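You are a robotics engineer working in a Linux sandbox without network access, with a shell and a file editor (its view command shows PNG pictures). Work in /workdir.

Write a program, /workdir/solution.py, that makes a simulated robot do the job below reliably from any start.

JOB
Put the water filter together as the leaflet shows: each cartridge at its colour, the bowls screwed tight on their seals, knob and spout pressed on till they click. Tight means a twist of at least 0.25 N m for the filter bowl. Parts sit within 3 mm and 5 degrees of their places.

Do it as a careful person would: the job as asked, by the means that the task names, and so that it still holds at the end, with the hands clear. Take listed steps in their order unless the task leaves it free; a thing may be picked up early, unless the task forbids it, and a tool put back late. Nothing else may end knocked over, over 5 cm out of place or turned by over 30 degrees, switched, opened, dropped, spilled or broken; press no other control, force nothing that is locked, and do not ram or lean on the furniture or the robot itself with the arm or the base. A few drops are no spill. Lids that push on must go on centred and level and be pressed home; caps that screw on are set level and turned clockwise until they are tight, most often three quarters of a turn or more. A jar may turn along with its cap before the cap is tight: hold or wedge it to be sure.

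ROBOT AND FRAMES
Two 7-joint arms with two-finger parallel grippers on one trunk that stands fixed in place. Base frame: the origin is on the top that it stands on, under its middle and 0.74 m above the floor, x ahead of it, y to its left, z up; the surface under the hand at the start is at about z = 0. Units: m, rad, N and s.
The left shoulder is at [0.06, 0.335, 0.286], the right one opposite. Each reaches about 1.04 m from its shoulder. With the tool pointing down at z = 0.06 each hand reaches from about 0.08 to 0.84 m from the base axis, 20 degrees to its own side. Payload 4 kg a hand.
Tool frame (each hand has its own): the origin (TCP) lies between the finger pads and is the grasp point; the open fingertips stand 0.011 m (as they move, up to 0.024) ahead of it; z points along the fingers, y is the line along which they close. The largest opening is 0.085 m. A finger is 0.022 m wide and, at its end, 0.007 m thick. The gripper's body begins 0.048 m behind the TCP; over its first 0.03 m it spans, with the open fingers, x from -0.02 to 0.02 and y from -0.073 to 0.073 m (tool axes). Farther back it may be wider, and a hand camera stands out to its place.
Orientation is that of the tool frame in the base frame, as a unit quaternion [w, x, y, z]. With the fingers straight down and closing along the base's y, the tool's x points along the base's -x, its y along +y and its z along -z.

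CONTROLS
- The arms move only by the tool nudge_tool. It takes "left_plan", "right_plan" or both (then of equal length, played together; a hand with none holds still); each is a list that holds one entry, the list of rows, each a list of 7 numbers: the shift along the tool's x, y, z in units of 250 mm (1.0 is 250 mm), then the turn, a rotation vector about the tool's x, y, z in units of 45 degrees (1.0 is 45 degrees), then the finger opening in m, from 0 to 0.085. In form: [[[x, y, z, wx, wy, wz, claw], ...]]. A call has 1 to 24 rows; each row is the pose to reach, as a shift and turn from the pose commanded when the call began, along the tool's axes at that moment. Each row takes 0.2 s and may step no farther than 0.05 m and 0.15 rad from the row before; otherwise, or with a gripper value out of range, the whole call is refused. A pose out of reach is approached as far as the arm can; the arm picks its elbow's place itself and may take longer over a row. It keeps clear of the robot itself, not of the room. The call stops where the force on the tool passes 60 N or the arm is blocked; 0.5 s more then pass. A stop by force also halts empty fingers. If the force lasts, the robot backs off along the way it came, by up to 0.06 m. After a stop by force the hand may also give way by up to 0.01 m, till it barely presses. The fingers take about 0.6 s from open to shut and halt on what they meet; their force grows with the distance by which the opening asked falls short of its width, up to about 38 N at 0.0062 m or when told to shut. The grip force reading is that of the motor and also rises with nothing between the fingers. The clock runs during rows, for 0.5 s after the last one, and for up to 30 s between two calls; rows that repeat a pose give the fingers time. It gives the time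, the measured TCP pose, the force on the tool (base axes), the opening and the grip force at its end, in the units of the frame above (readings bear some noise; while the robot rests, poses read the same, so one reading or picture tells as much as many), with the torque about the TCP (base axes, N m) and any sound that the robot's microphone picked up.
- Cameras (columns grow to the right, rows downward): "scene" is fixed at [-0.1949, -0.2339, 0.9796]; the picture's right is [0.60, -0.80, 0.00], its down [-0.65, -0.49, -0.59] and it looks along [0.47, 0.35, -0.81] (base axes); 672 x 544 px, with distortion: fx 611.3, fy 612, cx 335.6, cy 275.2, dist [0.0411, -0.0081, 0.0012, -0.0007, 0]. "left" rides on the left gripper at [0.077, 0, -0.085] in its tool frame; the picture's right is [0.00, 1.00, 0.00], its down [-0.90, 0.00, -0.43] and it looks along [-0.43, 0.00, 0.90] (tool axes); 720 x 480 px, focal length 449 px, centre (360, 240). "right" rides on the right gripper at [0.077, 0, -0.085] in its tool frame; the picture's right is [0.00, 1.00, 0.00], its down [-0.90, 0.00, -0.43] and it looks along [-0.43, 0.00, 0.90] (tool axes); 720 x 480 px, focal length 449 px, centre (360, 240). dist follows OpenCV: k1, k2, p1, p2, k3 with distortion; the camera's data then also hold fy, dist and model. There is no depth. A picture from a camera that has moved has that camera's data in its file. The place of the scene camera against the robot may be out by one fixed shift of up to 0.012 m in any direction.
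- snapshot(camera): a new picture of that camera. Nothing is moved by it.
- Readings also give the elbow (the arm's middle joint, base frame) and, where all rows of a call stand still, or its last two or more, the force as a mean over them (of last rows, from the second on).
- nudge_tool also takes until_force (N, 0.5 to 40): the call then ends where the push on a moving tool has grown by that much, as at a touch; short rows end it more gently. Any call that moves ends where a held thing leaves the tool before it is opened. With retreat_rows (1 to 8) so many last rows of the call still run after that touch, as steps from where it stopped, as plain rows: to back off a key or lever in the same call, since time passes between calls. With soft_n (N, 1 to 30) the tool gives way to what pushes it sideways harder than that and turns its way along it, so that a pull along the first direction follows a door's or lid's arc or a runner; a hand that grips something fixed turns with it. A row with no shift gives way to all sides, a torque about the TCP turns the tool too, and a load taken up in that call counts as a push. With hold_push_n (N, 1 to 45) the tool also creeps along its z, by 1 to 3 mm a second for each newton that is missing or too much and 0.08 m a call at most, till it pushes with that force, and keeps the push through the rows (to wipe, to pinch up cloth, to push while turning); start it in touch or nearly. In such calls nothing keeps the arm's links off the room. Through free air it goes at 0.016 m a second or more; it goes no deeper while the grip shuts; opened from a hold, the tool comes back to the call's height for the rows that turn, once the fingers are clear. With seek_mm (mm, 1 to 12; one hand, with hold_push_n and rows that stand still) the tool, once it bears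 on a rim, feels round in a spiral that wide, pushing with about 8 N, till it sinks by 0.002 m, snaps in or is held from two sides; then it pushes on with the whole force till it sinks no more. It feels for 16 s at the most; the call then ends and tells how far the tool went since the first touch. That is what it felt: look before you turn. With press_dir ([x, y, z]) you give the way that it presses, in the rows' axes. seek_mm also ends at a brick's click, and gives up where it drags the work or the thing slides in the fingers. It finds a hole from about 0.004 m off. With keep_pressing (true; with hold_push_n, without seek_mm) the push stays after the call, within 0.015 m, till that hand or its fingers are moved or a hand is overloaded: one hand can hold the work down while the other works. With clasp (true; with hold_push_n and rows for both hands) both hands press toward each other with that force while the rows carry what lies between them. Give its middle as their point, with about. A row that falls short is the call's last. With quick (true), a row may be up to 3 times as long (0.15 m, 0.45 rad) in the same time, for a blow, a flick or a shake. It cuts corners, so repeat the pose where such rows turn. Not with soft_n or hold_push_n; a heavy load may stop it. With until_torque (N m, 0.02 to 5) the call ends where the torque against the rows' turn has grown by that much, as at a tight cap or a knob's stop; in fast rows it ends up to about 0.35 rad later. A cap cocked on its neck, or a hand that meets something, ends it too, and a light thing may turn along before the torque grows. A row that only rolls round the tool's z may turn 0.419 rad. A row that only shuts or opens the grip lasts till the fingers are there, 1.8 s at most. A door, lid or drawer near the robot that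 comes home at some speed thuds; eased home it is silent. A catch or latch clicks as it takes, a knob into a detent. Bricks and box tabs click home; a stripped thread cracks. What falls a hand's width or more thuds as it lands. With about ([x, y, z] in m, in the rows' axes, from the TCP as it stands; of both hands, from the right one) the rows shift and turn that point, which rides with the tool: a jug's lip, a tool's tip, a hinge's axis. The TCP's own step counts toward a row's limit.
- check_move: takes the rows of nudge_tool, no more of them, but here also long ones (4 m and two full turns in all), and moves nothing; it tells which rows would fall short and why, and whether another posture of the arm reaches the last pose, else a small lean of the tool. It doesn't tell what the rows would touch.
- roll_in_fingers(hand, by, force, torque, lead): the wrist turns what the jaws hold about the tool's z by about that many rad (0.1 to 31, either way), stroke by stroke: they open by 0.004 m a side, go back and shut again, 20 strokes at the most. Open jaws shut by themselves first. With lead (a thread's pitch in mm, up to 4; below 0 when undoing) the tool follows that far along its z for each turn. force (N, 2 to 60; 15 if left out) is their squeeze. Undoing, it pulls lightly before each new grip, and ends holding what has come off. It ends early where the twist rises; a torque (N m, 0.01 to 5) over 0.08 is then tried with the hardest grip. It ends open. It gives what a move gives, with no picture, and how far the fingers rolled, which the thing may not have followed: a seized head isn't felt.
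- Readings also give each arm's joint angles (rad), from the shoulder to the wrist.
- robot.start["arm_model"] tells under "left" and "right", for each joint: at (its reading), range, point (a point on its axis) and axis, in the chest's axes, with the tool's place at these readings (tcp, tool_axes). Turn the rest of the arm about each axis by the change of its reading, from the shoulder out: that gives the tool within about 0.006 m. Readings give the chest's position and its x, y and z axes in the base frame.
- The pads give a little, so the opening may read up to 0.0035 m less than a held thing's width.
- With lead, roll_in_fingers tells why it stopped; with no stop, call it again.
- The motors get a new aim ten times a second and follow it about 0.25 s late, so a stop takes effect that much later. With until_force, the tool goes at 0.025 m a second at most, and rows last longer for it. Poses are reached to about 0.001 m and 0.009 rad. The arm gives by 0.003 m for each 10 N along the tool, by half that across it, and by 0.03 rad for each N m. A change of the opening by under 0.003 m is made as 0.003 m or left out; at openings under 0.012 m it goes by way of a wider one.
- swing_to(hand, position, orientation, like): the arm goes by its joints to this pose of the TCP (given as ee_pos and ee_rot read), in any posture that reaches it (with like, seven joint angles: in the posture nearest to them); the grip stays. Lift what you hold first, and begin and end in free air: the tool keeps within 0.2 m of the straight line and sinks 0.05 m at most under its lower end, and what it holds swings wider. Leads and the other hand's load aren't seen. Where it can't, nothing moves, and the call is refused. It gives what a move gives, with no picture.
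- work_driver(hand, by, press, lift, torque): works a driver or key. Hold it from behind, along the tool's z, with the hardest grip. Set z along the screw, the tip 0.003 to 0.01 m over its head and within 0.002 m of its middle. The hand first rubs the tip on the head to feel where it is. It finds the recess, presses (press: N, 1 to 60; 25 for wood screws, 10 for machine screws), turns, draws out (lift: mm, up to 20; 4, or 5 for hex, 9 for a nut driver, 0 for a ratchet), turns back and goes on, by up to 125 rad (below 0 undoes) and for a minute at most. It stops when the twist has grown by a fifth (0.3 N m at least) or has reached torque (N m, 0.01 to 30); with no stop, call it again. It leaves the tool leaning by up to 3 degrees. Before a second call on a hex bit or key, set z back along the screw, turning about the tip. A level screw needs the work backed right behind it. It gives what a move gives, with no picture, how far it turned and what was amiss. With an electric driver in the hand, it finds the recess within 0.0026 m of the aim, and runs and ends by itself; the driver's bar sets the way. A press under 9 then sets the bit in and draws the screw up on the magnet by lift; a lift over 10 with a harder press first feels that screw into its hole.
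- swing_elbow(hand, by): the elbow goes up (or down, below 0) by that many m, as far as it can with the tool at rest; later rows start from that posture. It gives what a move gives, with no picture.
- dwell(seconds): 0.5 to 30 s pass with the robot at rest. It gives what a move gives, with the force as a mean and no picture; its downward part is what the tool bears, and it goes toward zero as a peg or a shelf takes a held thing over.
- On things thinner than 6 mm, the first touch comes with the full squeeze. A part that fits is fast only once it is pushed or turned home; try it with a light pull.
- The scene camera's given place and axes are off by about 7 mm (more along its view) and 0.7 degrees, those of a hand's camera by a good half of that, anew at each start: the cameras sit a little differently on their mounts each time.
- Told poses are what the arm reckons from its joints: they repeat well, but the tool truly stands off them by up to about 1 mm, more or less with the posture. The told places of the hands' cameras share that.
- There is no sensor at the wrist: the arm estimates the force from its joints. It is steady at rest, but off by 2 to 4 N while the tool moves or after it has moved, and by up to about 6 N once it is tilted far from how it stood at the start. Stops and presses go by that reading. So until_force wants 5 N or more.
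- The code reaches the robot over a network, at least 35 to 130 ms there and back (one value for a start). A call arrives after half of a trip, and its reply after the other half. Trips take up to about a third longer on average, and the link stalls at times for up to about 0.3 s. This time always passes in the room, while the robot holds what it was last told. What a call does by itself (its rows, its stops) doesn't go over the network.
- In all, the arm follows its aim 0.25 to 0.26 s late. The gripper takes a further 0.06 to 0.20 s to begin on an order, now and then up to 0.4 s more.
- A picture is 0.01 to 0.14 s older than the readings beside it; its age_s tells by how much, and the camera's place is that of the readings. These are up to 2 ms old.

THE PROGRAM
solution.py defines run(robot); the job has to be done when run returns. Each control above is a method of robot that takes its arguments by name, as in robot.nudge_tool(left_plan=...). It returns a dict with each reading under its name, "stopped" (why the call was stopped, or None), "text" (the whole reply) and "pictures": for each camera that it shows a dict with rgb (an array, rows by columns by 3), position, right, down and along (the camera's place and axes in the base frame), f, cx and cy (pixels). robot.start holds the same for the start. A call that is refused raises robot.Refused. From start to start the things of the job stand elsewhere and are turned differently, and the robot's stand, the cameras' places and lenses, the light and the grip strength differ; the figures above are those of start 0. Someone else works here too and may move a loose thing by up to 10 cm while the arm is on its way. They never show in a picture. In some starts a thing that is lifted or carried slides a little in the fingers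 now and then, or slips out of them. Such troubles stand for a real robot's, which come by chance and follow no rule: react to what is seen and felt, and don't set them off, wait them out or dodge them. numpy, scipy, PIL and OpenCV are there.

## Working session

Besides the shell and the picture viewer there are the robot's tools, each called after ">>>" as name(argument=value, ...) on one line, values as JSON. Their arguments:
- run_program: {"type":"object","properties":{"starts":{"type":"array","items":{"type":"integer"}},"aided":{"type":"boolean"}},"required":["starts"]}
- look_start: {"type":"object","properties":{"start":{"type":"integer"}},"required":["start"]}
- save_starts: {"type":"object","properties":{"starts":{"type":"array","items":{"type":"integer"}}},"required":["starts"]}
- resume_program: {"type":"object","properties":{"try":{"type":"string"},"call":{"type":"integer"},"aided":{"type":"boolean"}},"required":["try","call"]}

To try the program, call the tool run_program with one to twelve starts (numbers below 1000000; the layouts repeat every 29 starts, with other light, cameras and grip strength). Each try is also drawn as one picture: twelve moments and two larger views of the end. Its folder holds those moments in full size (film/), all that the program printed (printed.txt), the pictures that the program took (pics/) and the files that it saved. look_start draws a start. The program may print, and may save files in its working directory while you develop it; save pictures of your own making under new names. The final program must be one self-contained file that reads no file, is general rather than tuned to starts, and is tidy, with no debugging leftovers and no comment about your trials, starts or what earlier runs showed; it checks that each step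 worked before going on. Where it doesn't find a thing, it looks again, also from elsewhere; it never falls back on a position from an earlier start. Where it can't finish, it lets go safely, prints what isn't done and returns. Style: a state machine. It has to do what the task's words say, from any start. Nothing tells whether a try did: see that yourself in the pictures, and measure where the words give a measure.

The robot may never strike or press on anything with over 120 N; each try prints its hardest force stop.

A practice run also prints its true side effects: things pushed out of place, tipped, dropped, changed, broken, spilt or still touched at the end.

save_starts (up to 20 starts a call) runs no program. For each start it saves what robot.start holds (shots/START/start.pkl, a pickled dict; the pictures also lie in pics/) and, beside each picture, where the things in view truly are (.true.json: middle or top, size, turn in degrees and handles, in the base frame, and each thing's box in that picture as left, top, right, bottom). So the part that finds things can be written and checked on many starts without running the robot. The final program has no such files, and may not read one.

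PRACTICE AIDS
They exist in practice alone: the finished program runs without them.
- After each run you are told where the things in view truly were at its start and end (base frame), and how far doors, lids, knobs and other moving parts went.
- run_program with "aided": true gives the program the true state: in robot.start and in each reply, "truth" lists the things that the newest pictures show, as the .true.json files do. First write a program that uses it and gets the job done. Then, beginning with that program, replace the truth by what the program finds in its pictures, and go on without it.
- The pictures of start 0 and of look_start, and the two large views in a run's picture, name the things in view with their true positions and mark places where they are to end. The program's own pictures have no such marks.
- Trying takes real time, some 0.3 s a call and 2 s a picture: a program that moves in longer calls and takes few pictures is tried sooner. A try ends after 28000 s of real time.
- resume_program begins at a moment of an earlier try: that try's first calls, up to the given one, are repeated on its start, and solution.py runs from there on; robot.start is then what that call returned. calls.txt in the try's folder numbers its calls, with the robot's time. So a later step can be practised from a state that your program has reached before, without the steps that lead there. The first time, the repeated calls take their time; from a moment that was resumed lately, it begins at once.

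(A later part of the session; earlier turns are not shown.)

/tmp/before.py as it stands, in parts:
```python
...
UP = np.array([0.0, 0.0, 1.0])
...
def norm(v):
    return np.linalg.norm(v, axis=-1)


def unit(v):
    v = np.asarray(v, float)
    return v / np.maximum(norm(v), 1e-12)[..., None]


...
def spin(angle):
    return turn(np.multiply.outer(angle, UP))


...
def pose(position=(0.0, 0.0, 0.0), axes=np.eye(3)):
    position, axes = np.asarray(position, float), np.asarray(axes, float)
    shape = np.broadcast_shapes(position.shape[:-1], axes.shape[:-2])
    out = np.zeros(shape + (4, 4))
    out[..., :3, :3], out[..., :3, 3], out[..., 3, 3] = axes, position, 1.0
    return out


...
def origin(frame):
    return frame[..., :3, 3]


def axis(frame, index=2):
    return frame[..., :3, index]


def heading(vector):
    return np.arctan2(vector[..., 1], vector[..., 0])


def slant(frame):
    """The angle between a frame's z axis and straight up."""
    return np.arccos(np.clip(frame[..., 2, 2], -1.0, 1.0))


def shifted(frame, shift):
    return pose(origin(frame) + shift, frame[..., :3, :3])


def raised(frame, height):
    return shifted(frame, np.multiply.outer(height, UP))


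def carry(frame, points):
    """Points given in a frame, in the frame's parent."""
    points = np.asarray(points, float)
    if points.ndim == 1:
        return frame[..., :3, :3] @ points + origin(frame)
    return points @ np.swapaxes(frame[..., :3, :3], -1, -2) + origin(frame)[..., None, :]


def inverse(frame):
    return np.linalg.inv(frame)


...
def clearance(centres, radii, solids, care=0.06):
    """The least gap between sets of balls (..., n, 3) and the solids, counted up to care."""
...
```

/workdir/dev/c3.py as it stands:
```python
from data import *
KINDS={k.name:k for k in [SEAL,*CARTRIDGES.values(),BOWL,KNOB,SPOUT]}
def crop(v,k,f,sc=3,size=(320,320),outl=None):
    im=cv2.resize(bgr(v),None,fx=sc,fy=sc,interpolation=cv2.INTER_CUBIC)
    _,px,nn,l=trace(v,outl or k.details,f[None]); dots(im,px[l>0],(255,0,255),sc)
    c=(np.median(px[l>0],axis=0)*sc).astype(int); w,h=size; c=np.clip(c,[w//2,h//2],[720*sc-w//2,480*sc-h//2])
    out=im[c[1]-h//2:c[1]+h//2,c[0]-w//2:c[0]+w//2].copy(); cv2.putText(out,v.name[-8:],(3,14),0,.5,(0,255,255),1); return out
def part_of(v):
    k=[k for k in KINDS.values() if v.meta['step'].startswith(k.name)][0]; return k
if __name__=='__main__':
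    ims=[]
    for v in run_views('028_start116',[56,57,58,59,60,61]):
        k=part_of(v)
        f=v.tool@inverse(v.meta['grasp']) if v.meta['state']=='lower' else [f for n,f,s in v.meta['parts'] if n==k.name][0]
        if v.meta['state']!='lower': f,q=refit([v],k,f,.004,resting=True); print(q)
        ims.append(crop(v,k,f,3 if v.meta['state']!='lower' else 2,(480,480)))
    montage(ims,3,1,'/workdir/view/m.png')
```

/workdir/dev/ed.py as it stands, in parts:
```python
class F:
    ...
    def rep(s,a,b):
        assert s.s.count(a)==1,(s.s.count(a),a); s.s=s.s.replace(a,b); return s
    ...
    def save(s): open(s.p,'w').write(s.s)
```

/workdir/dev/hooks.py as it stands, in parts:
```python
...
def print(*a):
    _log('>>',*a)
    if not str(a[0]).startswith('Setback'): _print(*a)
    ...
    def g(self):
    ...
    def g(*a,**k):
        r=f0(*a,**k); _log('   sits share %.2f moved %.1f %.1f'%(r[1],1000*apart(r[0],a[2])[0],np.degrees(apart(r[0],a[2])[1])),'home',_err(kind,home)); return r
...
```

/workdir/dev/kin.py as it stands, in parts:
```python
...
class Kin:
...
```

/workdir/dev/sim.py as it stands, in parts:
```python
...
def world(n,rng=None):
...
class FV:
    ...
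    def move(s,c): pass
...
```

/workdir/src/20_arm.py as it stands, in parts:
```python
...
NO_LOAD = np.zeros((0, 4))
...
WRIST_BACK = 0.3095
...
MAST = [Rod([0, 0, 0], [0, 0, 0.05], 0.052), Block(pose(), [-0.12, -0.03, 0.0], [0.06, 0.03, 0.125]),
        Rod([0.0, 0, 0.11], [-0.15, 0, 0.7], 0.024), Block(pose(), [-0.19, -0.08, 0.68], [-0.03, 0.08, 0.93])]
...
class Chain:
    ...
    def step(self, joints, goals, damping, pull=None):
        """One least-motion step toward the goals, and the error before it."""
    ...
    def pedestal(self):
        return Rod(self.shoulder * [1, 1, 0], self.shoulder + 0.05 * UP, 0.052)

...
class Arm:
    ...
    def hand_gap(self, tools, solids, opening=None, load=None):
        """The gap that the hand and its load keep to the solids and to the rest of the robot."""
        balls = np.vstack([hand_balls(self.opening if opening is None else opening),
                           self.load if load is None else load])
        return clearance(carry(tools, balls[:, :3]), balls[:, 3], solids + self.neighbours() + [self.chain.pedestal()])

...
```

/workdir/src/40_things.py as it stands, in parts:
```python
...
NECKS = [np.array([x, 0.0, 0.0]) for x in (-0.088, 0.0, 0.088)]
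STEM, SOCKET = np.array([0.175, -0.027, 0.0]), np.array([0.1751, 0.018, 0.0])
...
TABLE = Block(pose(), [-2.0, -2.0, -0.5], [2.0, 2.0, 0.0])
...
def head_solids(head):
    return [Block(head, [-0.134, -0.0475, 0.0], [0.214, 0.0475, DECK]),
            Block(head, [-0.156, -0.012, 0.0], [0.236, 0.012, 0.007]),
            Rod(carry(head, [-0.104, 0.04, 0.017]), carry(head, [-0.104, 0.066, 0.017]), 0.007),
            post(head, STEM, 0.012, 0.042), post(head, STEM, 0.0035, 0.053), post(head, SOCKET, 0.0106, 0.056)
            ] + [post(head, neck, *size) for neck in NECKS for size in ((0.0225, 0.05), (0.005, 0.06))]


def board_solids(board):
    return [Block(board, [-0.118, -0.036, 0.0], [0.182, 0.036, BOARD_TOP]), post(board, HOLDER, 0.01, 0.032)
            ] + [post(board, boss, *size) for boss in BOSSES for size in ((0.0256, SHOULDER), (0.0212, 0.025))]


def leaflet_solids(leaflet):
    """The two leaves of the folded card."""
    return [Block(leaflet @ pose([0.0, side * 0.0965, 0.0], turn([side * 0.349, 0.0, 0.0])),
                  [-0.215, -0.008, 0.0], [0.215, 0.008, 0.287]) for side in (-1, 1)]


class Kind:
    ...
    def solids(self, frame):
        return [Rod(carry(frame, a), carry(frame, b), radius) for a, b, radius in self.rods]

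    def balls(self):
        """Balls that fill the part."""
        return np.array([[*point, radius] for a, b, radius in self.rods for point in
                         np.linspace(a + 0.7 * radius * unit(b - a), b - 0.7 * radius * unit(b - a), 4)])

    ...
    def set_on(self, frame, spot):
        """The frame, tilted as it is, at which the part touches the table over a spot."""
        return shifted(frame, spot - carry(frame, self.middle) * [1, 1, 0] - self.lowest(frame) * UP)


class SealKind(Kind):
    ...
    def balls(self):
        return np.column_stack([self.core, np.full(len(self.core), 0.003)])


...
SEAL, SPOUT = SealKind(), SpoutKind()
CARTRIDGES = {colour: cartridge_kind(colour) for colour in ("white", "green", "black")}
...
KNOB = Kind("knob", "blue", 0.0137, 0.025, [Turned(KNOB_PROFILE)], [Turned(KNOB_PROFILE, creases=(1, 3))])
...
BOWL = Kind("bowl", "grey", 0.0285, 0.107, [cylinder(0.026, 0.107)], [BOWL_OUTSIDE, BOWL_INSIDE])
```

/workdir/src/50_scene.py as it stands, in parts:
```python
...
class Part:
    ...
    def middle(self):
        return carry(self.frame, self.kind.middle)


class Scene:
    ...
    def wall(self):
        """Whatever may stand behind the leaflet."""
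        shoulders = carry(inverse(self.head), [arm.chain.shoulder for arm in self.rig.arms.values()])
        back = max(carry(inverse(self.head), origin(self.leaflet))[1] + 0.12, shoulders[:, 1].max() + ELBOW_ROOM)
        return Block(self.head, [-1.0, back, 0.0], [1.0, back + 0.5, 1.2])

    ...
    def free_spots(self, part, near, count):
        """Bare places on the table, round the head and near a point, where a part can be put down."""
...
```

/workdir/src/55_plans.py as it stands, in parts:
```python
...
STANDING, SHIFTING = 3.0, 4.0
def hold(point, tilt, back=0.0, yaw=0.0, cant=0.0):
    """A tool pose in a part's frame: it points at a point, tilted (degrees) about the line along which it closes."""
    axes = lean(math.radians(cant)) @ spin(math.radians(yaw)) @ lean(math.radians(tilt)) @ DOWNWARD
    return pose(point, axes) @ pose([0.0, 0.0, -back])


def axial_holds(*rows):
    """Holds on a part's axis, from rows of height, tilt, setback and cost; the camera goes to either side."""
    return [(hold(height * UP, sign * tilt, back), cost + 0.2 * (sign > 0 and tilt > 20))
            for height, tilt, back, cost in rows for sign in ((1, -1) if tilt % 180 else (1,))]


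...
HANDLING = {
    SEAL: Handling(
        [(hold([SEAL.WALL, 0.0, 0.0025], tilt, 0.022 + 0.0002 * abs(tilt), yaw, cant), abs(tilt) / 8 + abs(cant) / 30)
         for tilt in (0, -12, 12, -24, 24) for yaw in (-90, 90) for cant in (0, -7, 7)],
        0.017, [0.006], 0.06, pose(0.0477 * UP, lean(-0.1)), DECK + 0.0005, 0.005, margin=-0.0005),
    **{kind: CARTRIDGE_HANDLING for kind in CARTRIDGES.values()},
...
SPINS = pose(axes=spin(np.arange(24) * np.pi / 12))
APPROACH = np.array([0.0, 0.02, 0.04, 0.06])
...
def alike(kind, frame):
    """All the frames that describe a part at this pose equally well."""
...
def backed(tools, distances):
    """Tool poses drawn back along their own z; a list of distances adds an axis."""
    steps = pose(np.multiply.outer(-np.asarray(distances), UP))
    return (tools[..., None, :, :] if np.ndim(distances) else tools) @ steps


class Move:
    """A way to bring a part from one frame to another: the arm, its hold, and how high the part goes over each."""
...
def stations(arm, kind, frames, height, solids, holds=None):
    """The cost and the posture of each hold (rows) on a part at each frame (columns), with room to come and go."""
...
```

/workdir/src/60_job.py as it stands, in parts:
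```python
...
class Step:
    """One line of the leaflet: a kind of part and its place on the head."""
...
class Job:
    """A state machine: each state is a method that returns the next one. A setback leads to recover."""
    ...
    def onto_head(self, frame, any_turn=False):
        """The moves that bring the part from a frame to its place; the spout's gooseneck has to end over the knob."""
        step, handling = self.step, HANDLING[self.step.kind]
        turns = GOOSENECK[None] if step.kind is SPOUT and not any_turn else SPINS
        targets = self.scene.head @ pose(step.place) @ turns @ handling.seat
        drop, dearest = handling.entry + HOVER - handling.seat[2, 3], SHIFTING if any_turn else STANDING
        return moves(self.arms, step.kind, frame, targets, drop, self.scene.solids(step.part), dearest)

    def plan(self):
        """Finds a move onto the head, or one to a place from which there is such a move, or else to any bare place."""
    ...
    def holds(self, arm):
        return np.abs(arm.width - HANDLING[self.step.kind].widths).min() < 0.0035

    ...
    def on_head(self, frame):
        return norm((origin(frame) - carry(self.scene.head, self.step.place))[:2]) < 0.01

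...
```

```bash
cd /workdir/dev; cat sim.py; cat ed.py
```

```text
# whole job on the kinematic robot with vision replaced by the truth
from kin import *
from v4 import shot_truth
import lib as L
KINDS={k.name:k for k in [SEAL,*CARTRIDGES.values(),BOWL,KNOB,SPOUT]}
HEADS=pickle.load(open('/workdir/dev/heads.pkl','rb'))
def world(n,rng=None):
    T=list({(t['name'],tuple(t['centre'])):t for t in shot_truth(n)}.values()); W={'parts':[]}
    get=lambda s:[t for t in T if s in t['name']]
    l=get('leaflet')[0]; W['leaflet']=pose(np.array(l['centre'])*[1,1,0],spin(np.radians(l['yaw'])))
    sp=get('spout')[0]; b=pose(np.array(sp['centre'])*[1,1,0],spin(np.radians(sp['yaw']-90)))@pose([-.154-.031,0,0])
    if get('board'): t=get('board')[0]; b=pose(np.array(t['centre'])*[1,1,0],spin(np.radians(t['yaw'])))@pose([-.032,0,0])
    W['board']=b
    P=[(SEAL,b@pose(x+SHOULDER*UP)) for x in BOSSES]
    for c,k in CARTRIDGES.items(): P.append((k,pose(np.array(get(c)[0]['centre'])*[1,1,0])))
    for t in get('bowl'):
        c=np.array(t['centre'])
        P.append((BOWL,(pose(c*[1,1,0]+BOWL.radius*UP,spin(np.radians(t['yaw']+90))@lean(-np.pi/2)) if 60<t['tilt']<120 else pose(c,lean(np.radians(t['tilt']))))@pose(-BOWL.middle)))
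    P.append((KNOB,pose(np.array(get('knob')[0]['centre'])*[1,1,0]) if get('knob') else b@pose([.23,-.03,0])))
    P.append((SPOUT,b@IN_HOLDER)); W['parts']=P
    if n in HEADS: W['head']=HEADS[n]
    else:
        C=[pose([x,y,0],spin(-np.pi/2)) for x in (.345,.395) for y in (.09,.14,.19,.24)]
        W['head']=max(C,key=lambda H:min(clearance(carry(f,k.balls()[:,:3]),k.balls()[:,3],head_solids(H)) for k,f in P)-.05*abs(carry(inverse(H),origin(b))[0]))
    if rng is not None:
        i=rng.integers(3,10); k,f=P[i]
        for _ in range(50):
            c=carry(f,k.middle)*[1,1,0]; a=rng.uniform(0,7); g=pose(c+rng.uniform(.04,.1)*np.array([np.cos(a),np.sin(a),0]),spin(rng.normal()*.6))@pose(-c)@f
            S=head_solids(W['head'])+board_solids(b)+leaflet_solids(W['leaflet'])+MAST+[s for j,(q,h) in enumerate(P) if j!=i for s in q.solids(h)]+[Rod([.06,y,0],[.06,y,.3],.06) for y in(-.335,.335)]
            if clearance(carry(g,k.balls()[:,:3]),k.balls()[:,3],S)>.01 and carry(g,k.middle)[0]>0: P[i]=(k,g); break
    return W
class FV:
    def __init__(s,arm): s.arm=arm; s.camera=arm.tool@CAMERA_MOUNT
    def shows(s,p,m): return np.ones(len(p),bool)
    def move(s,c): pass
def simulate(n,seed=None,verbose=False,edit=None):
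    W=world(n,None if seed is None else np.random.default_rng(seed))
    if edit: edit(W)
    k=Kin(n); j=Job(k); out=[]; S=j.scene; stats=dict(wall=1,hand=1)
    Arm.snapshot=lambda s:FV(s)
    L.find_head=lambda v:W['head']; L.find_leaflet=lambda v,h:W['leaflet']; L.fit=lambda v,s,f,*a,**kk:(W['head'],1.)
    L.neck_colours=lambda v,h:dict(zip(('white','green','black'),NECKS))
    def update(s,views,bar=0):
        if s.board is None:
            s.board=W['board']
            for p,(q,f) in zip(s.parts,W['parts']): p.frame=f
    Scene.update=update; Scene.follow_board=lambda s,v:None
    L.measure=lambda v,kind,f,s:(1.,f,True); L.in_sight=lambda *a:0; L.fit_in_hand=lambda v,t,kind,f,q:f; L.sits=lambda *a:True; L.hangs=lambda *a:False
    def say(*a):
        out.append(a[0])
        if verbose: print('   >>',*a)
    L.print=say
    real=Block(W['head'],[-1.5,.394,0],[1.5,1,1.2]); put=k.put
    def watch(h,q):
        q0=k.r[h+'_joint angles']; Q=np.linspace(q0,q,8) if watch.swing else q[None]; put(h,q); c=k.ch[h]
        stats['wall']=min(stats['wall'],clearance(c.link_balls(Q),.055,[real]).min())
        B=hand_balls(.085); stats['hand']=min(stats['hand'],clearance(carry(c.forward(Q)[0],B[:,:3]),B[:,3],[real]).min())
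    watch.swing=False; k.put=watch
    def feel(s,goal,force=6):
        short=0.012 if state[0]=='lower' else 0.008 if state[0] in('screw','snap_on') and s.opening==0 else 0
        s.arrive(s.slide(raised(goal,short),0.004),raised(goal,short)); return short
    Arm.feel=feel; state=['']
    lg=j.let_go
    def let_go(a): k.width=0; lg(a)
    j.let_go=let_go
    f=j.survey; bad=0; t0=time.process_time(); notes=[]
    while f and bad<4:
        state[0]=f.__name__; t1=time.process_time()
        k.width=HANDLING[j.step.kind].widths[0] if j.step and state[0] in('pick','bring','lower','screw') else 0
        try:
            g=f()
            if state[0]=='plan':
                m=j.move; note='%s %s tilt %.0f %s cpu %.0f'%(j.step.name,m.arm.name,np.degrees(np.arctan2(-m.grasp[0,2],-m.grasp[2,2])),'' if j.on_head(m.target) else 'STAGING',time.process_time()-t1)
                if verbose: print('  ',note)
                if not j.on_head(m.target): notes.append('staged '+j.step.kind.name)
            f=g
        except Setback as e:
            say('%s: %s'%(state[0],e)); bad+=1
            if j.step: j.step.part.troubles+=1
            f=j.recover
    print(n,seed,'t %.0f cpu %.0f swings %d wall %.3f hand %.3f'%(k.r['clock'],time.process_time()-t0,k.swings,stats['wall'],stats['hand']),notes,[o for o in out if 'put together' not in o],flush=True)
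    return j
if __name__=='__main__':
    for a in sys.argv[1:]:
        if a!='-v': simulate(*[int(x) for x in a.split(':')],verbose='-v' in sys.argv)
class F:
    def __init__(s,n): import glob; s.p=glob.glob('/workdir/src/%s*'%n)[0]; s.s=open(s.p).read()
    def rep(s,a,b):
        assert s.s.count(a)==1,(s.s.count(a),a); s.s=s.s.replace(a,b); return s
    def cut(s,a,b,new):
        assert s.s.count(a)==1,(s.s.count(a),a); i=s.s.index(a); j=s.s.index(b,i) if b else len(s.s); s.s=s.s[:i]+new+s.s[j:]; return s
    def save(s): open(s.p,'w').write(s.s)
```

```bash
cd /workdir/dev; cat > mc.py <<'E'
# how often has a dropped part no plan?
from sim import *
def dropped_world(n,name,rng):
    W=world(n); k=Kin(n); j=Job(k); S=j.scene; S.head,S.leaflet,S.board=W['head'],W['leaflet'],W['board']
    for p,(q,f) in zip(S.parts,W['parts']): p.frame=f
    cols=dict(zip(('white','green','black'),NECKS)); necks=sorted(cols,key=lambda c:-norm(carry(S.head,cols[c])))
    steps=[Step(kind.name,kind,cols[c]) for kinds in([SEAL]*3,[CARTRIDGES[c] for c in necks],[BOWL]*3) for kind,c in zip(kinds,necks)]+[Step('knob',KNOB,STEM),Step('spout',SPOUT,SOCKET)]
    i=rng.choice([i for i,s in enumerate(steps) if name in s.name])
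    for s in steps[:i+1]:
        place=carry(S.head,s.place); s.part=min((p for p in S.parts if p.kind is s.kind and not p.seated),key=lambda p:norm(p.middle-place))
        if s is not steps[i]: s.part.seated=True; s.part.frame=S.head@pose(s.place+HANDLING[s.kind].home*UP)
    j.step=s; p=s.part; kind=p.kind; B=kind.balls()
    if kind is not SEAL: B=np.array([[*x,r] for a,b,r in kind.rods for x in np.linspace(a+.5*r*unit(b-a),b-.5*r*unit(b-a),9)])
    obst=[x for x in S.solids(p)[1:]]+MAST+[a.chain.pedestal() for a in j.arms]
    gap=lambda f:clearance(carry(f,B[:,:3]),B[:,3],obst)
    for _ in range(300):
        c=p.middle*[1,1,0]; c=c+rng.uniform(0,.5)*(place-c)*[1,1,0]+rng.normal(size=3)*[.04,.04,0]
        rest=kind.rests[0] if kind is SEAL else kind.rests[rng.integers(1,len(kind.rests))]
        f=pose(c,spin(rng.uniform(0,7)))@rest
        if gap(f)>0: break
    else: return None
    d=unit(np.cross(axis(f),UP))*rng.choice([-1,1]) if kind not in(SEAL,SPOUT) else axis(spin(rng.uniform(0,7)),0)
    touch=False
    for _ in range(int(rng.uniform(0,.15 if kind not in(SEAL,SPOUT) else .05)/.002)):
        if gap(shifted(f,.002*d))<0: touch=True; break
        f=shifted(f,.002*d)
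    if carry(f,kind.middle)[0]<-.05: return None
    p.frame=f; return j,touch
def chain(j):
    notes=[]
    for t in range(5):
        j.rig.whim=min(.5*max(t-1,0),2)
        try: j.plan()
        except Setback: return notes+['FAIL']
        if j.on_head(j.move.target): return notes
        notes.append('st'); j.step.part.frame=j.move.target
    return notes+['LOOP']
if __name__=='__main__':
  for name in sys.argv[1].split(','):
    bad=[]; N=0; st=0; t0=time.time()
    for seed in range(int(sys.argv[2])):
        r=dropped_world(seed%29,name,np.random.default_rng(seed))
        if r is None: continue
        j,touch=r; f=j.step.part.frame; u=carry(inverse(j.scene.head),j.step.part.middle); c=chain(j); N+=1; st+=len(c)
        if c and c[-1]!='st': bad.append('%d%s(%d,%d)%s'%(seed,'t'*touch,*(1000*u[:2]),''.join(x[0] for x in c)))
    print(name,'%d/%d'%(len(bad),N),'stagings',st,'%.0fs'%(time.time()-t0),' '.join(bad),flush=True)
E
(timeout 570 python mc.py cartridge,seal,spout 116 > /tmp/a.txt 2>&1 &  timeout 570 python mc.py bowl,knob 116 > /tmp/b.txt 2>&1; wait); cat /tmp/a.txt /tmp/b.txt
```

```text
cartridge 47/116 stagings 88 103s 0(-243,-352)F 2(-204,-132)F 3t(-154,-90)F 7t(-88,-302)F 11(-175,-30)F 12(-178,-22)F 14t(-167,40)F 15t(-139,-166)F 17t(-72,-187)F 18t(-217,-129)F 20(-343,-84)F 23(-261,-45)F 29t(-133,-175)F 30t(-174,54)F 31(-238,-39)F 32(-198,-191)F 35t(-264,80)F 37t(-168,-99)F 42t(-177,109)F 44(-177,-146)F 46t(-171,72)F 48t(-351,-44)F 49(-332,96)F 52t(-153,-120)F 53t(19,167)F 60t(-230,-75)F 62t(-239,-129)F 66t(-146,-80)F 67t(-151,-70)F 68t(-220,-80)F 77t(-176,106)F 78t(-173,-177)F 79t(-149,59)F 81t(-245,-96)F 89(-223,-153)F 90t(-233,120)F 91t(-197,-123)F 96(-202,-87)F 99t(-222,-188)F 100t(-166,-29)F 101(-192,52)F 104t(-45,-165)F 106(-316,-79)F 107(-268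,-16)F 108(-250,76)F 109t(-261,-177)F 113(-233,-200)F
seal 0/115 stagings 0 102s 
spout 1/116 stagings 22 58s 103(244,-79)F
bowl 6/116 stagings 16 58s 25t(452,-73)F 26(287,216)F 40t(302,143)F 75t(300,193)F 97t(130,117)F 108t(225,157)F
knob 34/116 stagings 76 77s 1(253,-183)F 4t(172,-65)F 11t(89,-67)F 12(129,-135)F 14t(214,-61)F 16t(233,-35)F 17t(141,-67)F 30(228,-232)F 35t(124,-182)F 36(135,-223)F 37t(156,-176)F 38t(230,-54)F 45t(128,-65)F 49t(84,-166)F 53(364,-216)F 56t(154,-147)F 57t(162,-65)F 60t(182,-200)F 74(216,-86)F 75(91,-254)F 76t(120,-107)F 79t(118,-66)F 81(219,-105)F 83t(221,-63)F 87t(149,-193)F 94(187,-100)F 95t(96,-111)F 101t(89,-64)F 102t(170,-67)F 103t(173,-138)F 106(274,-106)F 108(141,-140)F 110t(229,-47)F 113t(229,-33)F
```

```bash
cd /workdir/dev; cat > mc2.py <<'E'
from mc import *
name=sys.argv[1]
for seed in map(int,sys.argv[2:]):
    j,touch=dropped_world(seed%29,name,np.random.default_rng(seed)); p=j.step.part; S=j.scene; k=p.kind; sol=S.solids(p)
    pk={a.name[0]:sorted(set(np.flatnonzero(np.isfinite(stations(a,k,alike(k,p.frame),.05,sol)[0]).any(axis=1)).tolist())) for a in j.arms}
    print(seed,'at',(1000*p.middle[:2]).round(),'spots',len(S.free_spots(p,p.middle,6)),'picks',pk,'direct',len(list(j.onto_head(p.frame))),chain(j))
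E
python mc2.py cartridge 0 2 3 7 11 12 14 15 17 18 20 23 29 30 31 32; python mc2.py knob 1 4 11 12 14 16 17 30 35 36 53 74 81 94
```

```text
0 at [ 44. 484.] spots 4 picks {'l': [], 'r': []} direct 0 ['FAIL']
2 at [263. 394.] spots 4 picks {'l': [], 'r': []} direct 0 ['FAIL']
3 at [302. 344.] spots 6 picks {'l': [], 'r': []} direct 0 ['FAIL']
7 at [ 93. 227.] spots 4 picks {'l': [], 'r': []} direct 0 ['FAIL']
11 at [315. 316.] spots 2 picks {'l': [], 'r': []} direct 0 ['FAIL']
12 at [370. 319.] spots 5 picks {'l': [], 'r': []} direct 0 ['FAIL']
14 at [436. 308.] spots 2 picks {'l': [], 'r': []} direct 0 ['FAIL']
15 at [228. 381.] spots 6 picks {'l': [], 'r': []} direct 0 ['FAIL']
17 at [157. 163.] spots 2 picks {'l': [], 'r': [16]} direct 0 ['FAIL']
18 at [217. 407.] spots 5 picks {'l': [], 'r': []} direct 0 ['FAIL']
20 at [934.  41.] spots 6 picks {'l': [], 'r': []} direct 0 ['FAIL']
23 at [298. 352.] spots 2 picks {'l': [], 'r': [16]} direct 0 ['FAIL']
29 at [221. 374.] spots 4 picks {'l': [], 'r': []} direct 0 ['FAIL']
30 at [449. 315.] spots 2 picks {'l': [16], 'r': []} direct 0 ['FAIL']
31 at [356. 428.] spots 2 picks {'l': [], 'r': []} direct 0 ['FAIL']
32 at [201. 386.] spots 5 picks {'l': [], 'r': []} direct 0 ['FAIL']
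1 at [ 213. -114.] spots 6 picks {'l': [], 'r': []} direct 0 ['FAIL']
4 at [328. -83.] spots 6 picks {'l': [], 'r': []} direct 0 ['FAIL']
11 at [278.  50.] spots 6 picks {'l': [], 'r': []} direct 0 ['FAIL']
12 at [261.   9.] spots 6 picks {'l': [], 'r': []} direct 0 ['FAIL']
14 at [333. -75.] spots 6 picks {'l': [], 'r': []} direct 0 ['FAIL']
16 at [742.   9.] spots 6 picks {'l': [], 'r': []} direct 0 ['FAIL']
17 at [277. -51.] spots 6 picks {'l': [], 'r': []} direct 0 ['FAIL']
30 at [163. -89.] spots 6 picks {'l': [], 'r': []} direct 0 ['FAIL']
35 at [162.  17.] spots 6 picks {'l': [], 'r': []} direct 0 ['FAIL']
36 at [173.   3.] spots 6 picks {'l': [], 'r': []} direct 0 ['FAIL']
53 at [ 128. -275.] spots 6 picks {'l': [], 'r': []} direct 0 ['FAIL']
74 at [725. -42.] spots 6 picks {'l': [], 'r': []} direct 0 ['FAIL']
81 at [ 238. -129.] spots 6 picks {'l': [], 'r': []} direct 0 ['FAIL']
94 at [297. -48.] spots 6 picks {'l': [], 'r': []} direct 0 ['FAIL']
```

```bash
cd /workdir/dev; cat > mc3.py <<'E'
from mc import *
name=sys.argv[1]
for seed in map(int,sys.argv[2:]):
    j,touch=dropped_world(seed%29,name,np.random.default_rng(seed)); p=j.step.part; S=j.scene; k=p.kind; sol=S.solids(p); H=HANDLING[k]
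    print(seed,'at',(1000*p.middle).round(),'tilt',np.degrees(slant(p.frame)).round())
    for a in j.arms:
        tools=alike(k,p.frame)@H.holds[:,None]
        poses=np.concatenate([backed(tools,APPROACH),raised(tools[:,:,None],np.array([.025,.05]))],axis=2)
        shut=a.hand_gap(tools,[TABLE],H.widths[0],NO_LOAD); g=a.hand_gap(poses,sol,H.opening,NO_LOAD).min(axis=-1)
        w=norm(origin(poses)-WRIST_BACK*axis(poses)-a.chain.shoulder); wo=((w>.24)&(w<.74)).all(axis=-1)
        ok=(shut>H.margin); print('  ',a.name,'shut',ok.sum(),'gap',(ok&(g>H.margin)).sum(),'best gap %.4f'%g[ok].max(),'wrist',(ok&(g>H.margin)&wo).sum(),'holds',np.flatnonzero(ok.any(axis=1)))
E
python mc3.py knob 1 53 81 94; python mc3.py cartridge 0 2 3 11 12 20 31
```

```text
1 at [ 213. -114.   14.] tilt 90.0
   left shut 4 gap 0 best gap -0.0226 wrist 0 holds [ 7  8  9 10]
   right shut 4 gap 0 best gap -0.0226 wrist 0 holds [ 7  8  9 10]
53 at [ 128. -275.   14.] tilt 90.0
0 at [ 44. 484.  18.] tilt 90.0
   left shut 3 gap 3 best gap 0.0046 wrist 0 holds [15 16]
   right shut 3 gap 3 best gap 0.0046 wrist 0 holds [15 16]
2 at [263. 394.  18.] tilt 90.0
   left shut 4 gap 4 best gap 0.0046 wrist 0 holds [15 16]
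   right shut 4 gap 4 best gap 0.0046 wrist 0 holds [15 16]
3 at [302. 344.  18.] tilt 90.0
   left shut 4 gap 0 best gap -0.0034 wrist 0 holds [15 16]
   right shut 4 gap 0 best gap -0.0034 wrist 0 holds [15 16]
11 at [315. 316.  18.] tilt 90.0
   left shut 4 gap 0 best gap 0.0010 wrist 0 holds [15 16]
   right shut 4 gap 0 best gap 0.0010 wrist 0 holds [15 16]
12 at [370. 319.  18.] tilt 90.0
   left shut 4 gap 0 best gap 0.0003 wrist 0 holds [15 16]
   right shut 4 gap 0 best gap 0.0003 wrist 0 holds [15 16]
20 at [934.  41.  18.] tilt 90.0
   left shut 4 gap 4 best gap 0.0046 wrist 0 holds [15 16]
   right shut 4 gap 4 best gap 0.0046 wrist 0 holds [15 16]
31 at [356. 428.  18.] tilt 90.0
   left shut 4 gap 0 best gap 0.0006 wrist 0 holds [15 16]
   right shut 4 gap 0 best gap 0.0006 wrist 0 holds [15 16]Traceback (most recent call last):
  File "/workdir/dev/mc3.py", line 11, in <module>
    ok=(shut>H.margin); print('  ',a.name,'shut',ok.sum(),'gap',(ok&(g>H.margin)).sum(),'best gap %.4f'%g[ok].max(),'wrist',(ok&(g>H.margin)&wo).sum(),'holds',np.flatnonzero(ok.any(axis=1)))
                                                                                                        ~~~~~~~~~^^
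    return umr_maximum(a, axis, None, out, keepdims, initial, where)
ValueError: zero-size array to reduction operation maximum which has no identity
```

```bash
cd /workdir/dev; cat > e6.py <<'E'
from ed import F
F('55').rep('''def tube_holds():''','''def lying_holds(kind, heights, tilts):
    """Holds that shift a part which lies on its side; their fingertips stay just clear of the table."""
    rows = []
    for height, tilt, room in itertools.product(heights, tilts, (0.0045, 0.011)):
        angle = math.radians(tilt)
        reach = min((kind.radius - room - 0.01 * abs(math.cos(angle))) / math.sin(angle), 0.02)
        if reach + 0.01 * abs(math.cos(angle)) > 0.006:
            rows.append((height, tilt, 0.024 - reach, SHIFTING + 20 * abs(height - kind.length / 2) - 50 * reach + 1))
    return axial_holds(*rows)


def tube_holds():''').rep('''(0.07, 90, 0.008, 2.0)),
''','''(0.07, 90, 0.008, 2.0))
    + lying_holds(CARTRIDGES["white"], (0.012, 0.035, 0.06, 0.08, 0.097), (35, 50, 70, 90)),
''').rep('''(0.07, 85, 0.012, 2.6)),
''','''(0.07, 85, 0.012, 2.6))
        + lying_holds(BOWL, (0.02, 0.055, 0.095), (40, 65, 90, 115, 140)),
''').rep('''        + [(hold([aside, 0.0, 0.0125], 0, 0.0145), 1.5) for aside in (-0.005, 0.005)],
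        0.042, [0.027],''','''        + [(hold([aside, 0.0, 0.0125], 0, 0.0145), 1.5) for aside in (-0.005, 0.005)]
        + [(hold(KNOB.middle, 0, back, yaw, 90), SHIFTING + 50 * back) for yaw in (-90, 90) for back in (0.015, 0.021)]
        + lying_holds(KNOB, [0.0125], (35, 52, 70, 110, 128, 145)),
        0.042, [0.027, 0.025],''').rep('''def stations(arm, kind, frames, height, solids, holds=None):''','''def stations(arm, kind, frames, height, solids, holds):''').rep('''(handling.holds if holds is None else holds)[:, None]''','''holds[:, None]''').rep('''    for arm in arms:
        picks, pick_postures = stations(arm, kind, sources, lift, solids)
        usable = np.flatnonzero(np.isfinite(picks).any(axis=1) & (handling.costs < dearest))
''','''    holds, costs = handling.holds[handling.costs < dearest], handling.costs[handling.costs < dearest]
    for arm in arms:
        picks, pick_postures = stations(arm, kind, sources, lift, solids, holds)
        usable = np.flatnonzero(np.isfinite(picks).any(axis=1))
''').rep('handling.holds[usable])','holds[usable])').rep('cost = handling.costs[h] +','cost = costs[h] +').rep('Move(arm, handling.holds[h],','Move(arm, holds[h],').save()
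F('60').rep('''                frames = np.array([kind.set_on(frame, spot + 0.004 * UP) for frame in SPINS[::2] @ part.frame])
''','''                frames = SPINS[::2] @ alike(kind, part.frame)[0]
                frames = np.array([kind.set_on(frame, spot + 0.004 * UP) for frame in frames])
''').save()
E
python e6.py; sed -i 's/p.frame),.05,sol)/p.frame),.05,sol,HANDLING[k].holds)/' mc2.py; python -c "
from c3 import *
for k,h in HANDLING.items(): print(k.name,len(h.holds),h.costs[h.costs>3.6].min(initial=9))"
(timeout 570 python mc.py cartridge 116 > /tmp/a.txt 2>&1 &  timeout 570 python mc.py knob,bowl 116 > /tmp/b.txt 2>&1; wait); cat /tmp/a.txt /tmp/b.txt
```

```text
seal 30 9.0
white cartridge 97 4.485
green cartridge 97 4.485
black cartridge 97 4.485
bowl 88 4.03
knob 30 4.6924633417941815
spout 294 4.855
cartridge 3/116 stagings 88 177s 20(-343,-84)F 49(-332,96)F 53t(19,167)F
knob 12/116 stagings 81 117s 4t(172,-65)F 11t(89,-67)F 16t(233,-35)F 17t(141,-67)F 45t(128,-65)F 57t(162,-65)F 74(216,-86)sssssL 76t(120,-107)F 79t(118,-66)F 101t(89,-64)F 102t(170,-67)F 103t(173,-138)F
bowl 6/116 stagings 16 79s 25t(452,-73)F 26(287,216)F 40t(302,143)F 75t(300,193)F 97t(130,117)F 108t(225,157)F
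```

```bash
cd /workdir/dev; cat > mc3.py <<'E'
from mc import *
name=sys.argv[1]
for seed in map(int,sys.argv[2:]):
    j,touch=dropped_world(seed%29,name,np.random.default_rng(seed)); p=j.step.part; S=j.scene; k=p.kind; sol=S.solids(p); H=HANDLING[k]
    print(seed,'at',(1000*p.middle).round(),'axis vs head %.0f'%np.degrees(heading(axis(inverse(S.head)@p.frame))),'spots',len(S.free_spots(p,p.middle,6)))
    groups={'table':[TABLE],'wall':[S.wall()],'head':head_solids(S.head),'leaf':leaflet_solids(S.leaflet),'board':board_solids(S.board),'parts':[s for q in S.parts if q is not p for s in q.kind.solids(q.frame)]}
    for a in j.arms:
        tools=alike(k,p.frame)@H.holds[:,None]
        poses=np.concatenate([backed(tools,APPROACH),raised(tools[:,:,None],np.array([.025,.05]))],axis=2)
        shut=a.hand_gap(tools,[TABLE],H.widths[0],NO_LOAD); g=a.hand_gap(poses,sol,H.opening,NO_LOAD).min(axis=-1)
        w=norm(origin(poses)-WRIST_BACK*axis(poses)-a.chain.shoulder); wo=((w>.24)&(w<.74)).all(axis=-1)
        ok=(shut>H.margin); c,_=stations(a,k,alike(k,p.frame),.05,sol,H.holds)
        if (ok&wo).any():
            h,i=np.unravel_index(np.where(ok&wo,g,-1).argmax(),g.shape)
            print('  ',a.name,'shut',ok.sum(),'gap',(ok&(g>H.margin)).sum(),'wrist',(ok&(g>H.margin)&wo).sum(),'picks',np.isfinite(c).sum(),'best hold',h,{n:round(1000*a.hand_gap(poses[h,i],s,H.opening,NO_LOAD).min()) for n,s in groups.items()})
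E
python mc3.py knob 4 11 16 17 45 57 74 76 79 101 102 103; python mc3.py bowl 25 26 40 75 97 108;  python mc3.py cartridge 20 49 53
```

```text
4 at [328. -83.  14.] axis vs head 136 spots 6
   left shut 39 gap 0 wrist 0 picks 0 best hold 9 {'table': 4, 'wall': 6, 'head': -7, 'leaf': 6, 'board': 6, 'parts': -7}
   right shut 39 gap 0 wrist 0 picks 0 best hold 14 {'table': 6, 'wall': 60, 'head': -8, 'leaf': 60, 'board': 36, 'parts': 10}
11 at [278.  50.  14.] axis vs head 73 spots 6
   left shut 40 gap 0 wrist 0 picks 0 best hold 15 {'table': 10, 'wall': 60, 'head': -10, 'leaf': 60, 'board': 5, 'parts': -8}
   right shut 40 gap 0 wrist 0 picks 0 best hold 15 {'table': 10, 'wall': 60, 'head': -10, 'leaf': 60, 'board': 5, 'parts': -8}
16 at [742.   9.  14.] axis vs head -171 spots 6
   left shut 40 gap 0 wrist 0 picks 0 best hold 22 {'table': 6, 'wall': 60, 'head': -4, 'leaf': 60, 'board': 60, 'parts': 0}
   right shut 40 gap 0 wrist 0 picks 0 best hold 22 {'table': 6, 'wall': 60, 'head': -4, 'leaf': 60, 'board': 60, 'parts': 0}
17 at [277. -51.  14.] axis vs head 65 spots 6
   left shut 38 gap 0 wrist 0 picks 0 best hold 7 {'table': 5, 'wall': 60, 'head': -4, 'leaf': 60, 'board': 5, 'parts': -4}
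   right shut 38 gap 0 wrist 0 picks 0 best hold 7 {'table': 5, 'wall': 60, 'head': -4, 'leaf': 60, 'board': 5, 'parts': -4}
45 at [637. -21.  14.] axis vs head -137 spots 6
   left shut 40 gap 0 wrist 0 picks 0 best hold 19 {'table': 5, 'wall': 60, 'head': -5, 'leaf': 60, 'board': 20, 'parts': 10}
   right shut 40 gap 0 wrist 0 picks 0 best hold 19 {'table': 5, 'wall': 60, 'head': -5, 'leaf': 60, 'board': 20, 'parts': 10}
57 at [329. -23.  14.] axis vs head 45 spots 6
   left shut 39 gap 0 wrist 0 picks 0 best hold 17 {'table': 10, 'wall': 60, 'head': -8, 'leaf': 60, 'board': 24, 'parts': -8}
   right shut 39 gap 0 wrist 0 picks 0 best hold 17 {'table': 10, 'wall': 60, 'head': -8, 'leaf': 60, 'board': 24, 'parts': -8}
74 at [725. -42.  14.] axis vs head 31 spots 6
   left shut 40 gap 16 wrist 5 picks 5 best hold 15 {'table': 10, 'wall': 60, 'head': 18, 'leaf': 60, 'board': 52, 'parts': 35}
   right shut 40 gap 16 wrist 11 picks 4 best hold 15 {'table': 12, 'wall': 60, 'head': 24, 'leaf': 60, 'board': 51, 'parts': 35}
76 at [237.  69.  14.] axis vs head -161 spots 6
   left shut 35 gap 0 wrist 0 picks 0 best hold 24 {'table': 6, 'wall': 60, 'head': 14, 'leaf': 60, 'board': -2, 'parts': 3}
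   right shut 35 gap 0 wrist 0 picks 0 best hold 24 {'table': 6, 'wall': 60, 'head': 14, 'leaf': 60, 'board': -2, 'parts': 3}
79 at [329.  21.  14.] axis vs head 65 spots 6
   left shut 40 gap 0 wrist 0 picks 0 best hold 24 {'table': 6, 'wall': 60, 'head': -2, 'leaf': 60, 'board': 37, 'parts': -2}
   right shut 40 gap 0 wrist 0 picks 0 best hold 24 {'table': 6, 'wall': 60, 'head': -2, 'leaf': 60, 'board': 37, 'parts': -2}
101 at [330.  50.  14.] axis vs head 25 spots 6
   left shut 39 gap 0 wrist 0 picks 0 best hold 17 {'table': 8, 'wall': 60, 'head': -2, 'leaf': 60, 'board': 53, 'parts': 1}
   right shut 39 gap 0 wrist 0 picks 0 best hold 17 {'table': 8, 'wall': 60, 'head': -2, 'leaf': 60, 'board': 53, 'parts': 1}
102 at [328.  71.  14.] axis vs head 74 spots 6
   left shut 40 gap 0 wrist 0 picks 0 best hold 7 {'table': 5, 'wall': 60, 'head': 0, 'leaf': 60, 'board': 35, 'parts': 19}
   right shut 40 gap 0 wrist 0 picks 0 best hold 7 {'table': 5, 'wall': 60, 'head': 0, 'leaf': 60, 'board': 35, 'parts': 19}
103 at [682. -93.  14.] axis vs head -48 spots 6
   left shut 40 gap 6 wrist 0 picks 0 best hold 15 {'table': 6, 'wall': 60, 'head': 60, 'leaf': 60, 'board': 10, 'parts': -7}
   right shut 40 gap 6 wrist 0 picks 0 best hold 17 {'table': 3, 'wall': 60, 'head': 60, 'leaf': 60, 'board': -6, 'parts': 5}
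25 at [ 322. -313.   28.] axis vs head 2 spots 6
   left shut 223 gap 0 wrist 0 picks 0 best hold 26 {'table': 14, 'wall': 60, 'head': 60, 'leaf': 60, 'board': 60, 'parts': -5}
   right shut 225 gap 0 wrist 0 picks 0 best hold 74 {'table': 9, 'wall': 60, 'head': 60, 'leaf': 60, 'board': 60, 'parts': -5}
26 at [611. -97.  28.] axis vs head -155 spots 6
   left shut 225 gap 0 wrist 0 picks 0 best hold 39 {'table': 9, 'wall': 57, 'head': 60, 'leaf': -5, 'board': 60, 'parts': 60}
   right shut 225 gap 0 wrist 0 picks 0 best hold 43 {'table': 9, 'wall': 40, 'head': 60, 'leaf': -1, 'board': 60, 'parts': 60}
40 at [ 488. -163.   28.] axis vs head 89 spots 5
   left shut 225 gap 0 wrist 0 picks 0 best hold 46 {'table': 6, 'wall': 43, 'head': 43, 'leaf': -2, 'board': 43, 'parts': 29}
   right shut 225 gap 0 wrist 0 picks 0 best hold 42 {'table': 9, 'wall': 60, 'head': 60, 'leaf': -4, 'board': 60, 'parts': 60}
75 at [ 537. -210.   28.] axis vs head -119 spots 4
   left shut 225 gap 0 wrist 0 picks 0 best hold 77 {'table': 7, 'wall': 60, 'head': 60, 'leaf': -14, 'board': 60, 'parts': 60}
   right shut 225 gap 0 wrist 0 picks 0 best hold 27 {'table': 4, 'wall': 60, 'head': 60, 'leaf': -8, 'board': 60, 'parts': 60}
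97 at [461. 109.  29.] axis vs head 173 spots 5
   left shut 225 gap 0 wrist 0 picks 0 best hold 42 {'table': 9, 'wall': 60, 'head': 2, 'leaf': 0, 'board': 60, 'parts': 49}
   right shut 225 gap 0 wrist 0 picks 0 best hold 42 {'table': 9, 'wall': 60, 'head': 2, 'leaf': 0, 'board': 60, 'parts': 49}
108 at [553. -86.  28.] axis vs head 90 spots 6
   left shut 225 gap 0 wrist 0 picks 0 best hold 46 {'table': 6, 'wall': 60, 'head': 30, 'leaf': -2, 'board': 60, 'parts': 43}
   right shut 225 gap 0 wrist 0 picks 0 best hold 46 {'table': 6, 'wall': 60, 'head': 30, 'leaf': -2, 'board': 60, 'parts': 43}
20 at [934.  41.  18.] axis vs head 73 spots 6
49 at [ 923. -140.   18.] axis vs head 65 spots 5
   right shut 284 gap 245 wrist 11 picks 0 best hold 91 {'table': 7, 'wall': 60, 'head': 60, 'leaf': 49, 'board': 60, 'parts': 60}
53 at [512.  71.  18.] axis vs head 177 spots 4
   left shut 284 gap 0 wrist 0 picks 0 best hold 84 {'table': 5, 'wall': 60, 'head': 38, 'leaf': -1, 'board': 60, 'parts': 60}
   right shut 284 gap 0 wrist 0 picks 0 best hold 91 {'table': 7, 'wall': 60, 'head': 55, 'leaf': -4, 'board': 60, 'parts': 55}
```

```bash
cd /workdir && ls && ls src dev | head -150 && wc -l src/* && cat dev/build.sh
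```

```text
dev
pics
runs
shots
solution.py
src
start0
view
dev:
base.py
build.sh
c1.py
c10.py
c11.py
c2.py
c3.py
c4.py
c5.py
c6.py
c7.py
c8.py
c9.py
col.py
d1.py
data.py
e1.py
e2.py
e3.py
e4.py
e5.py
e6.py
e_a.py
ed.py
f1.py
f2.py
f3.py
f4.py
f5.py
f6.py
f7.py
fake.py
final_057.py
geo0.py
heads.pkl
hooks.py
k0.pkl
kin.py
lastpics.py
ld.py
m1.py
mc.py
mc2.py
mc3.py
mem.py
montage.py
o_cap.py
o_d1.py
o_d2.py
o_drop.py
o_ks.py
o_mix.py
o_noseal.py
o_s.py
p1.py
q1.py
q10.py
q11.py
q12.py
q13.py
q2.py
q3.py
q5.py
q6.py
q7.py
q8.py
q9.py
r1.py
r2.py
r3.py
r4.py
r5.py
s1.py
s2.py
s3.py
s4.py
s5.py
sb.sh
shape.py
sim.py
t1.py
t2.py
t3.py
t4.py
t5.py
t6.py
v1.py
v2.py
v3.py
v4.py
w1.py
w10.py
w2.py
w3.py
w4.py
w5.py
w6.py
w7.py
w8.py
w9.py
x1.py
x2.py
x_common.py
x_knob_ok.py
x_mast.py
x_rel.py
x_run.py
x_seal_ok.py
x_swing.py
xb.sh

src:
00_head.py
10_geometry.py
20_arm.py
30_views.py
32_outlines.py
40_things.py
45_finding.py
50_scene.py
55_plans.py
60_job.py
    12 src/00_head.py
   175 src/10_geometry.py
   400 src/20_arm.py
    92 src/30_views.py
   212 src/32_outlines.py
   147 src/40_things.py
   299 src/45_finding.py
   188 src/50_scene.py
   191 src/55_plans.py
   621 src/60_job.py
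  2337 total
cd /workdir; if [ "$1" = final ]; then cat src/[0-9]*.py > solution.py; else cat src/[0-9]*.py dev/hooks.py $1 > solution.py; fi; python -c "import ast;ast.parse(open('solution.py').read())"; python -m pyflakes solution.py 2>/dev/null | head
```

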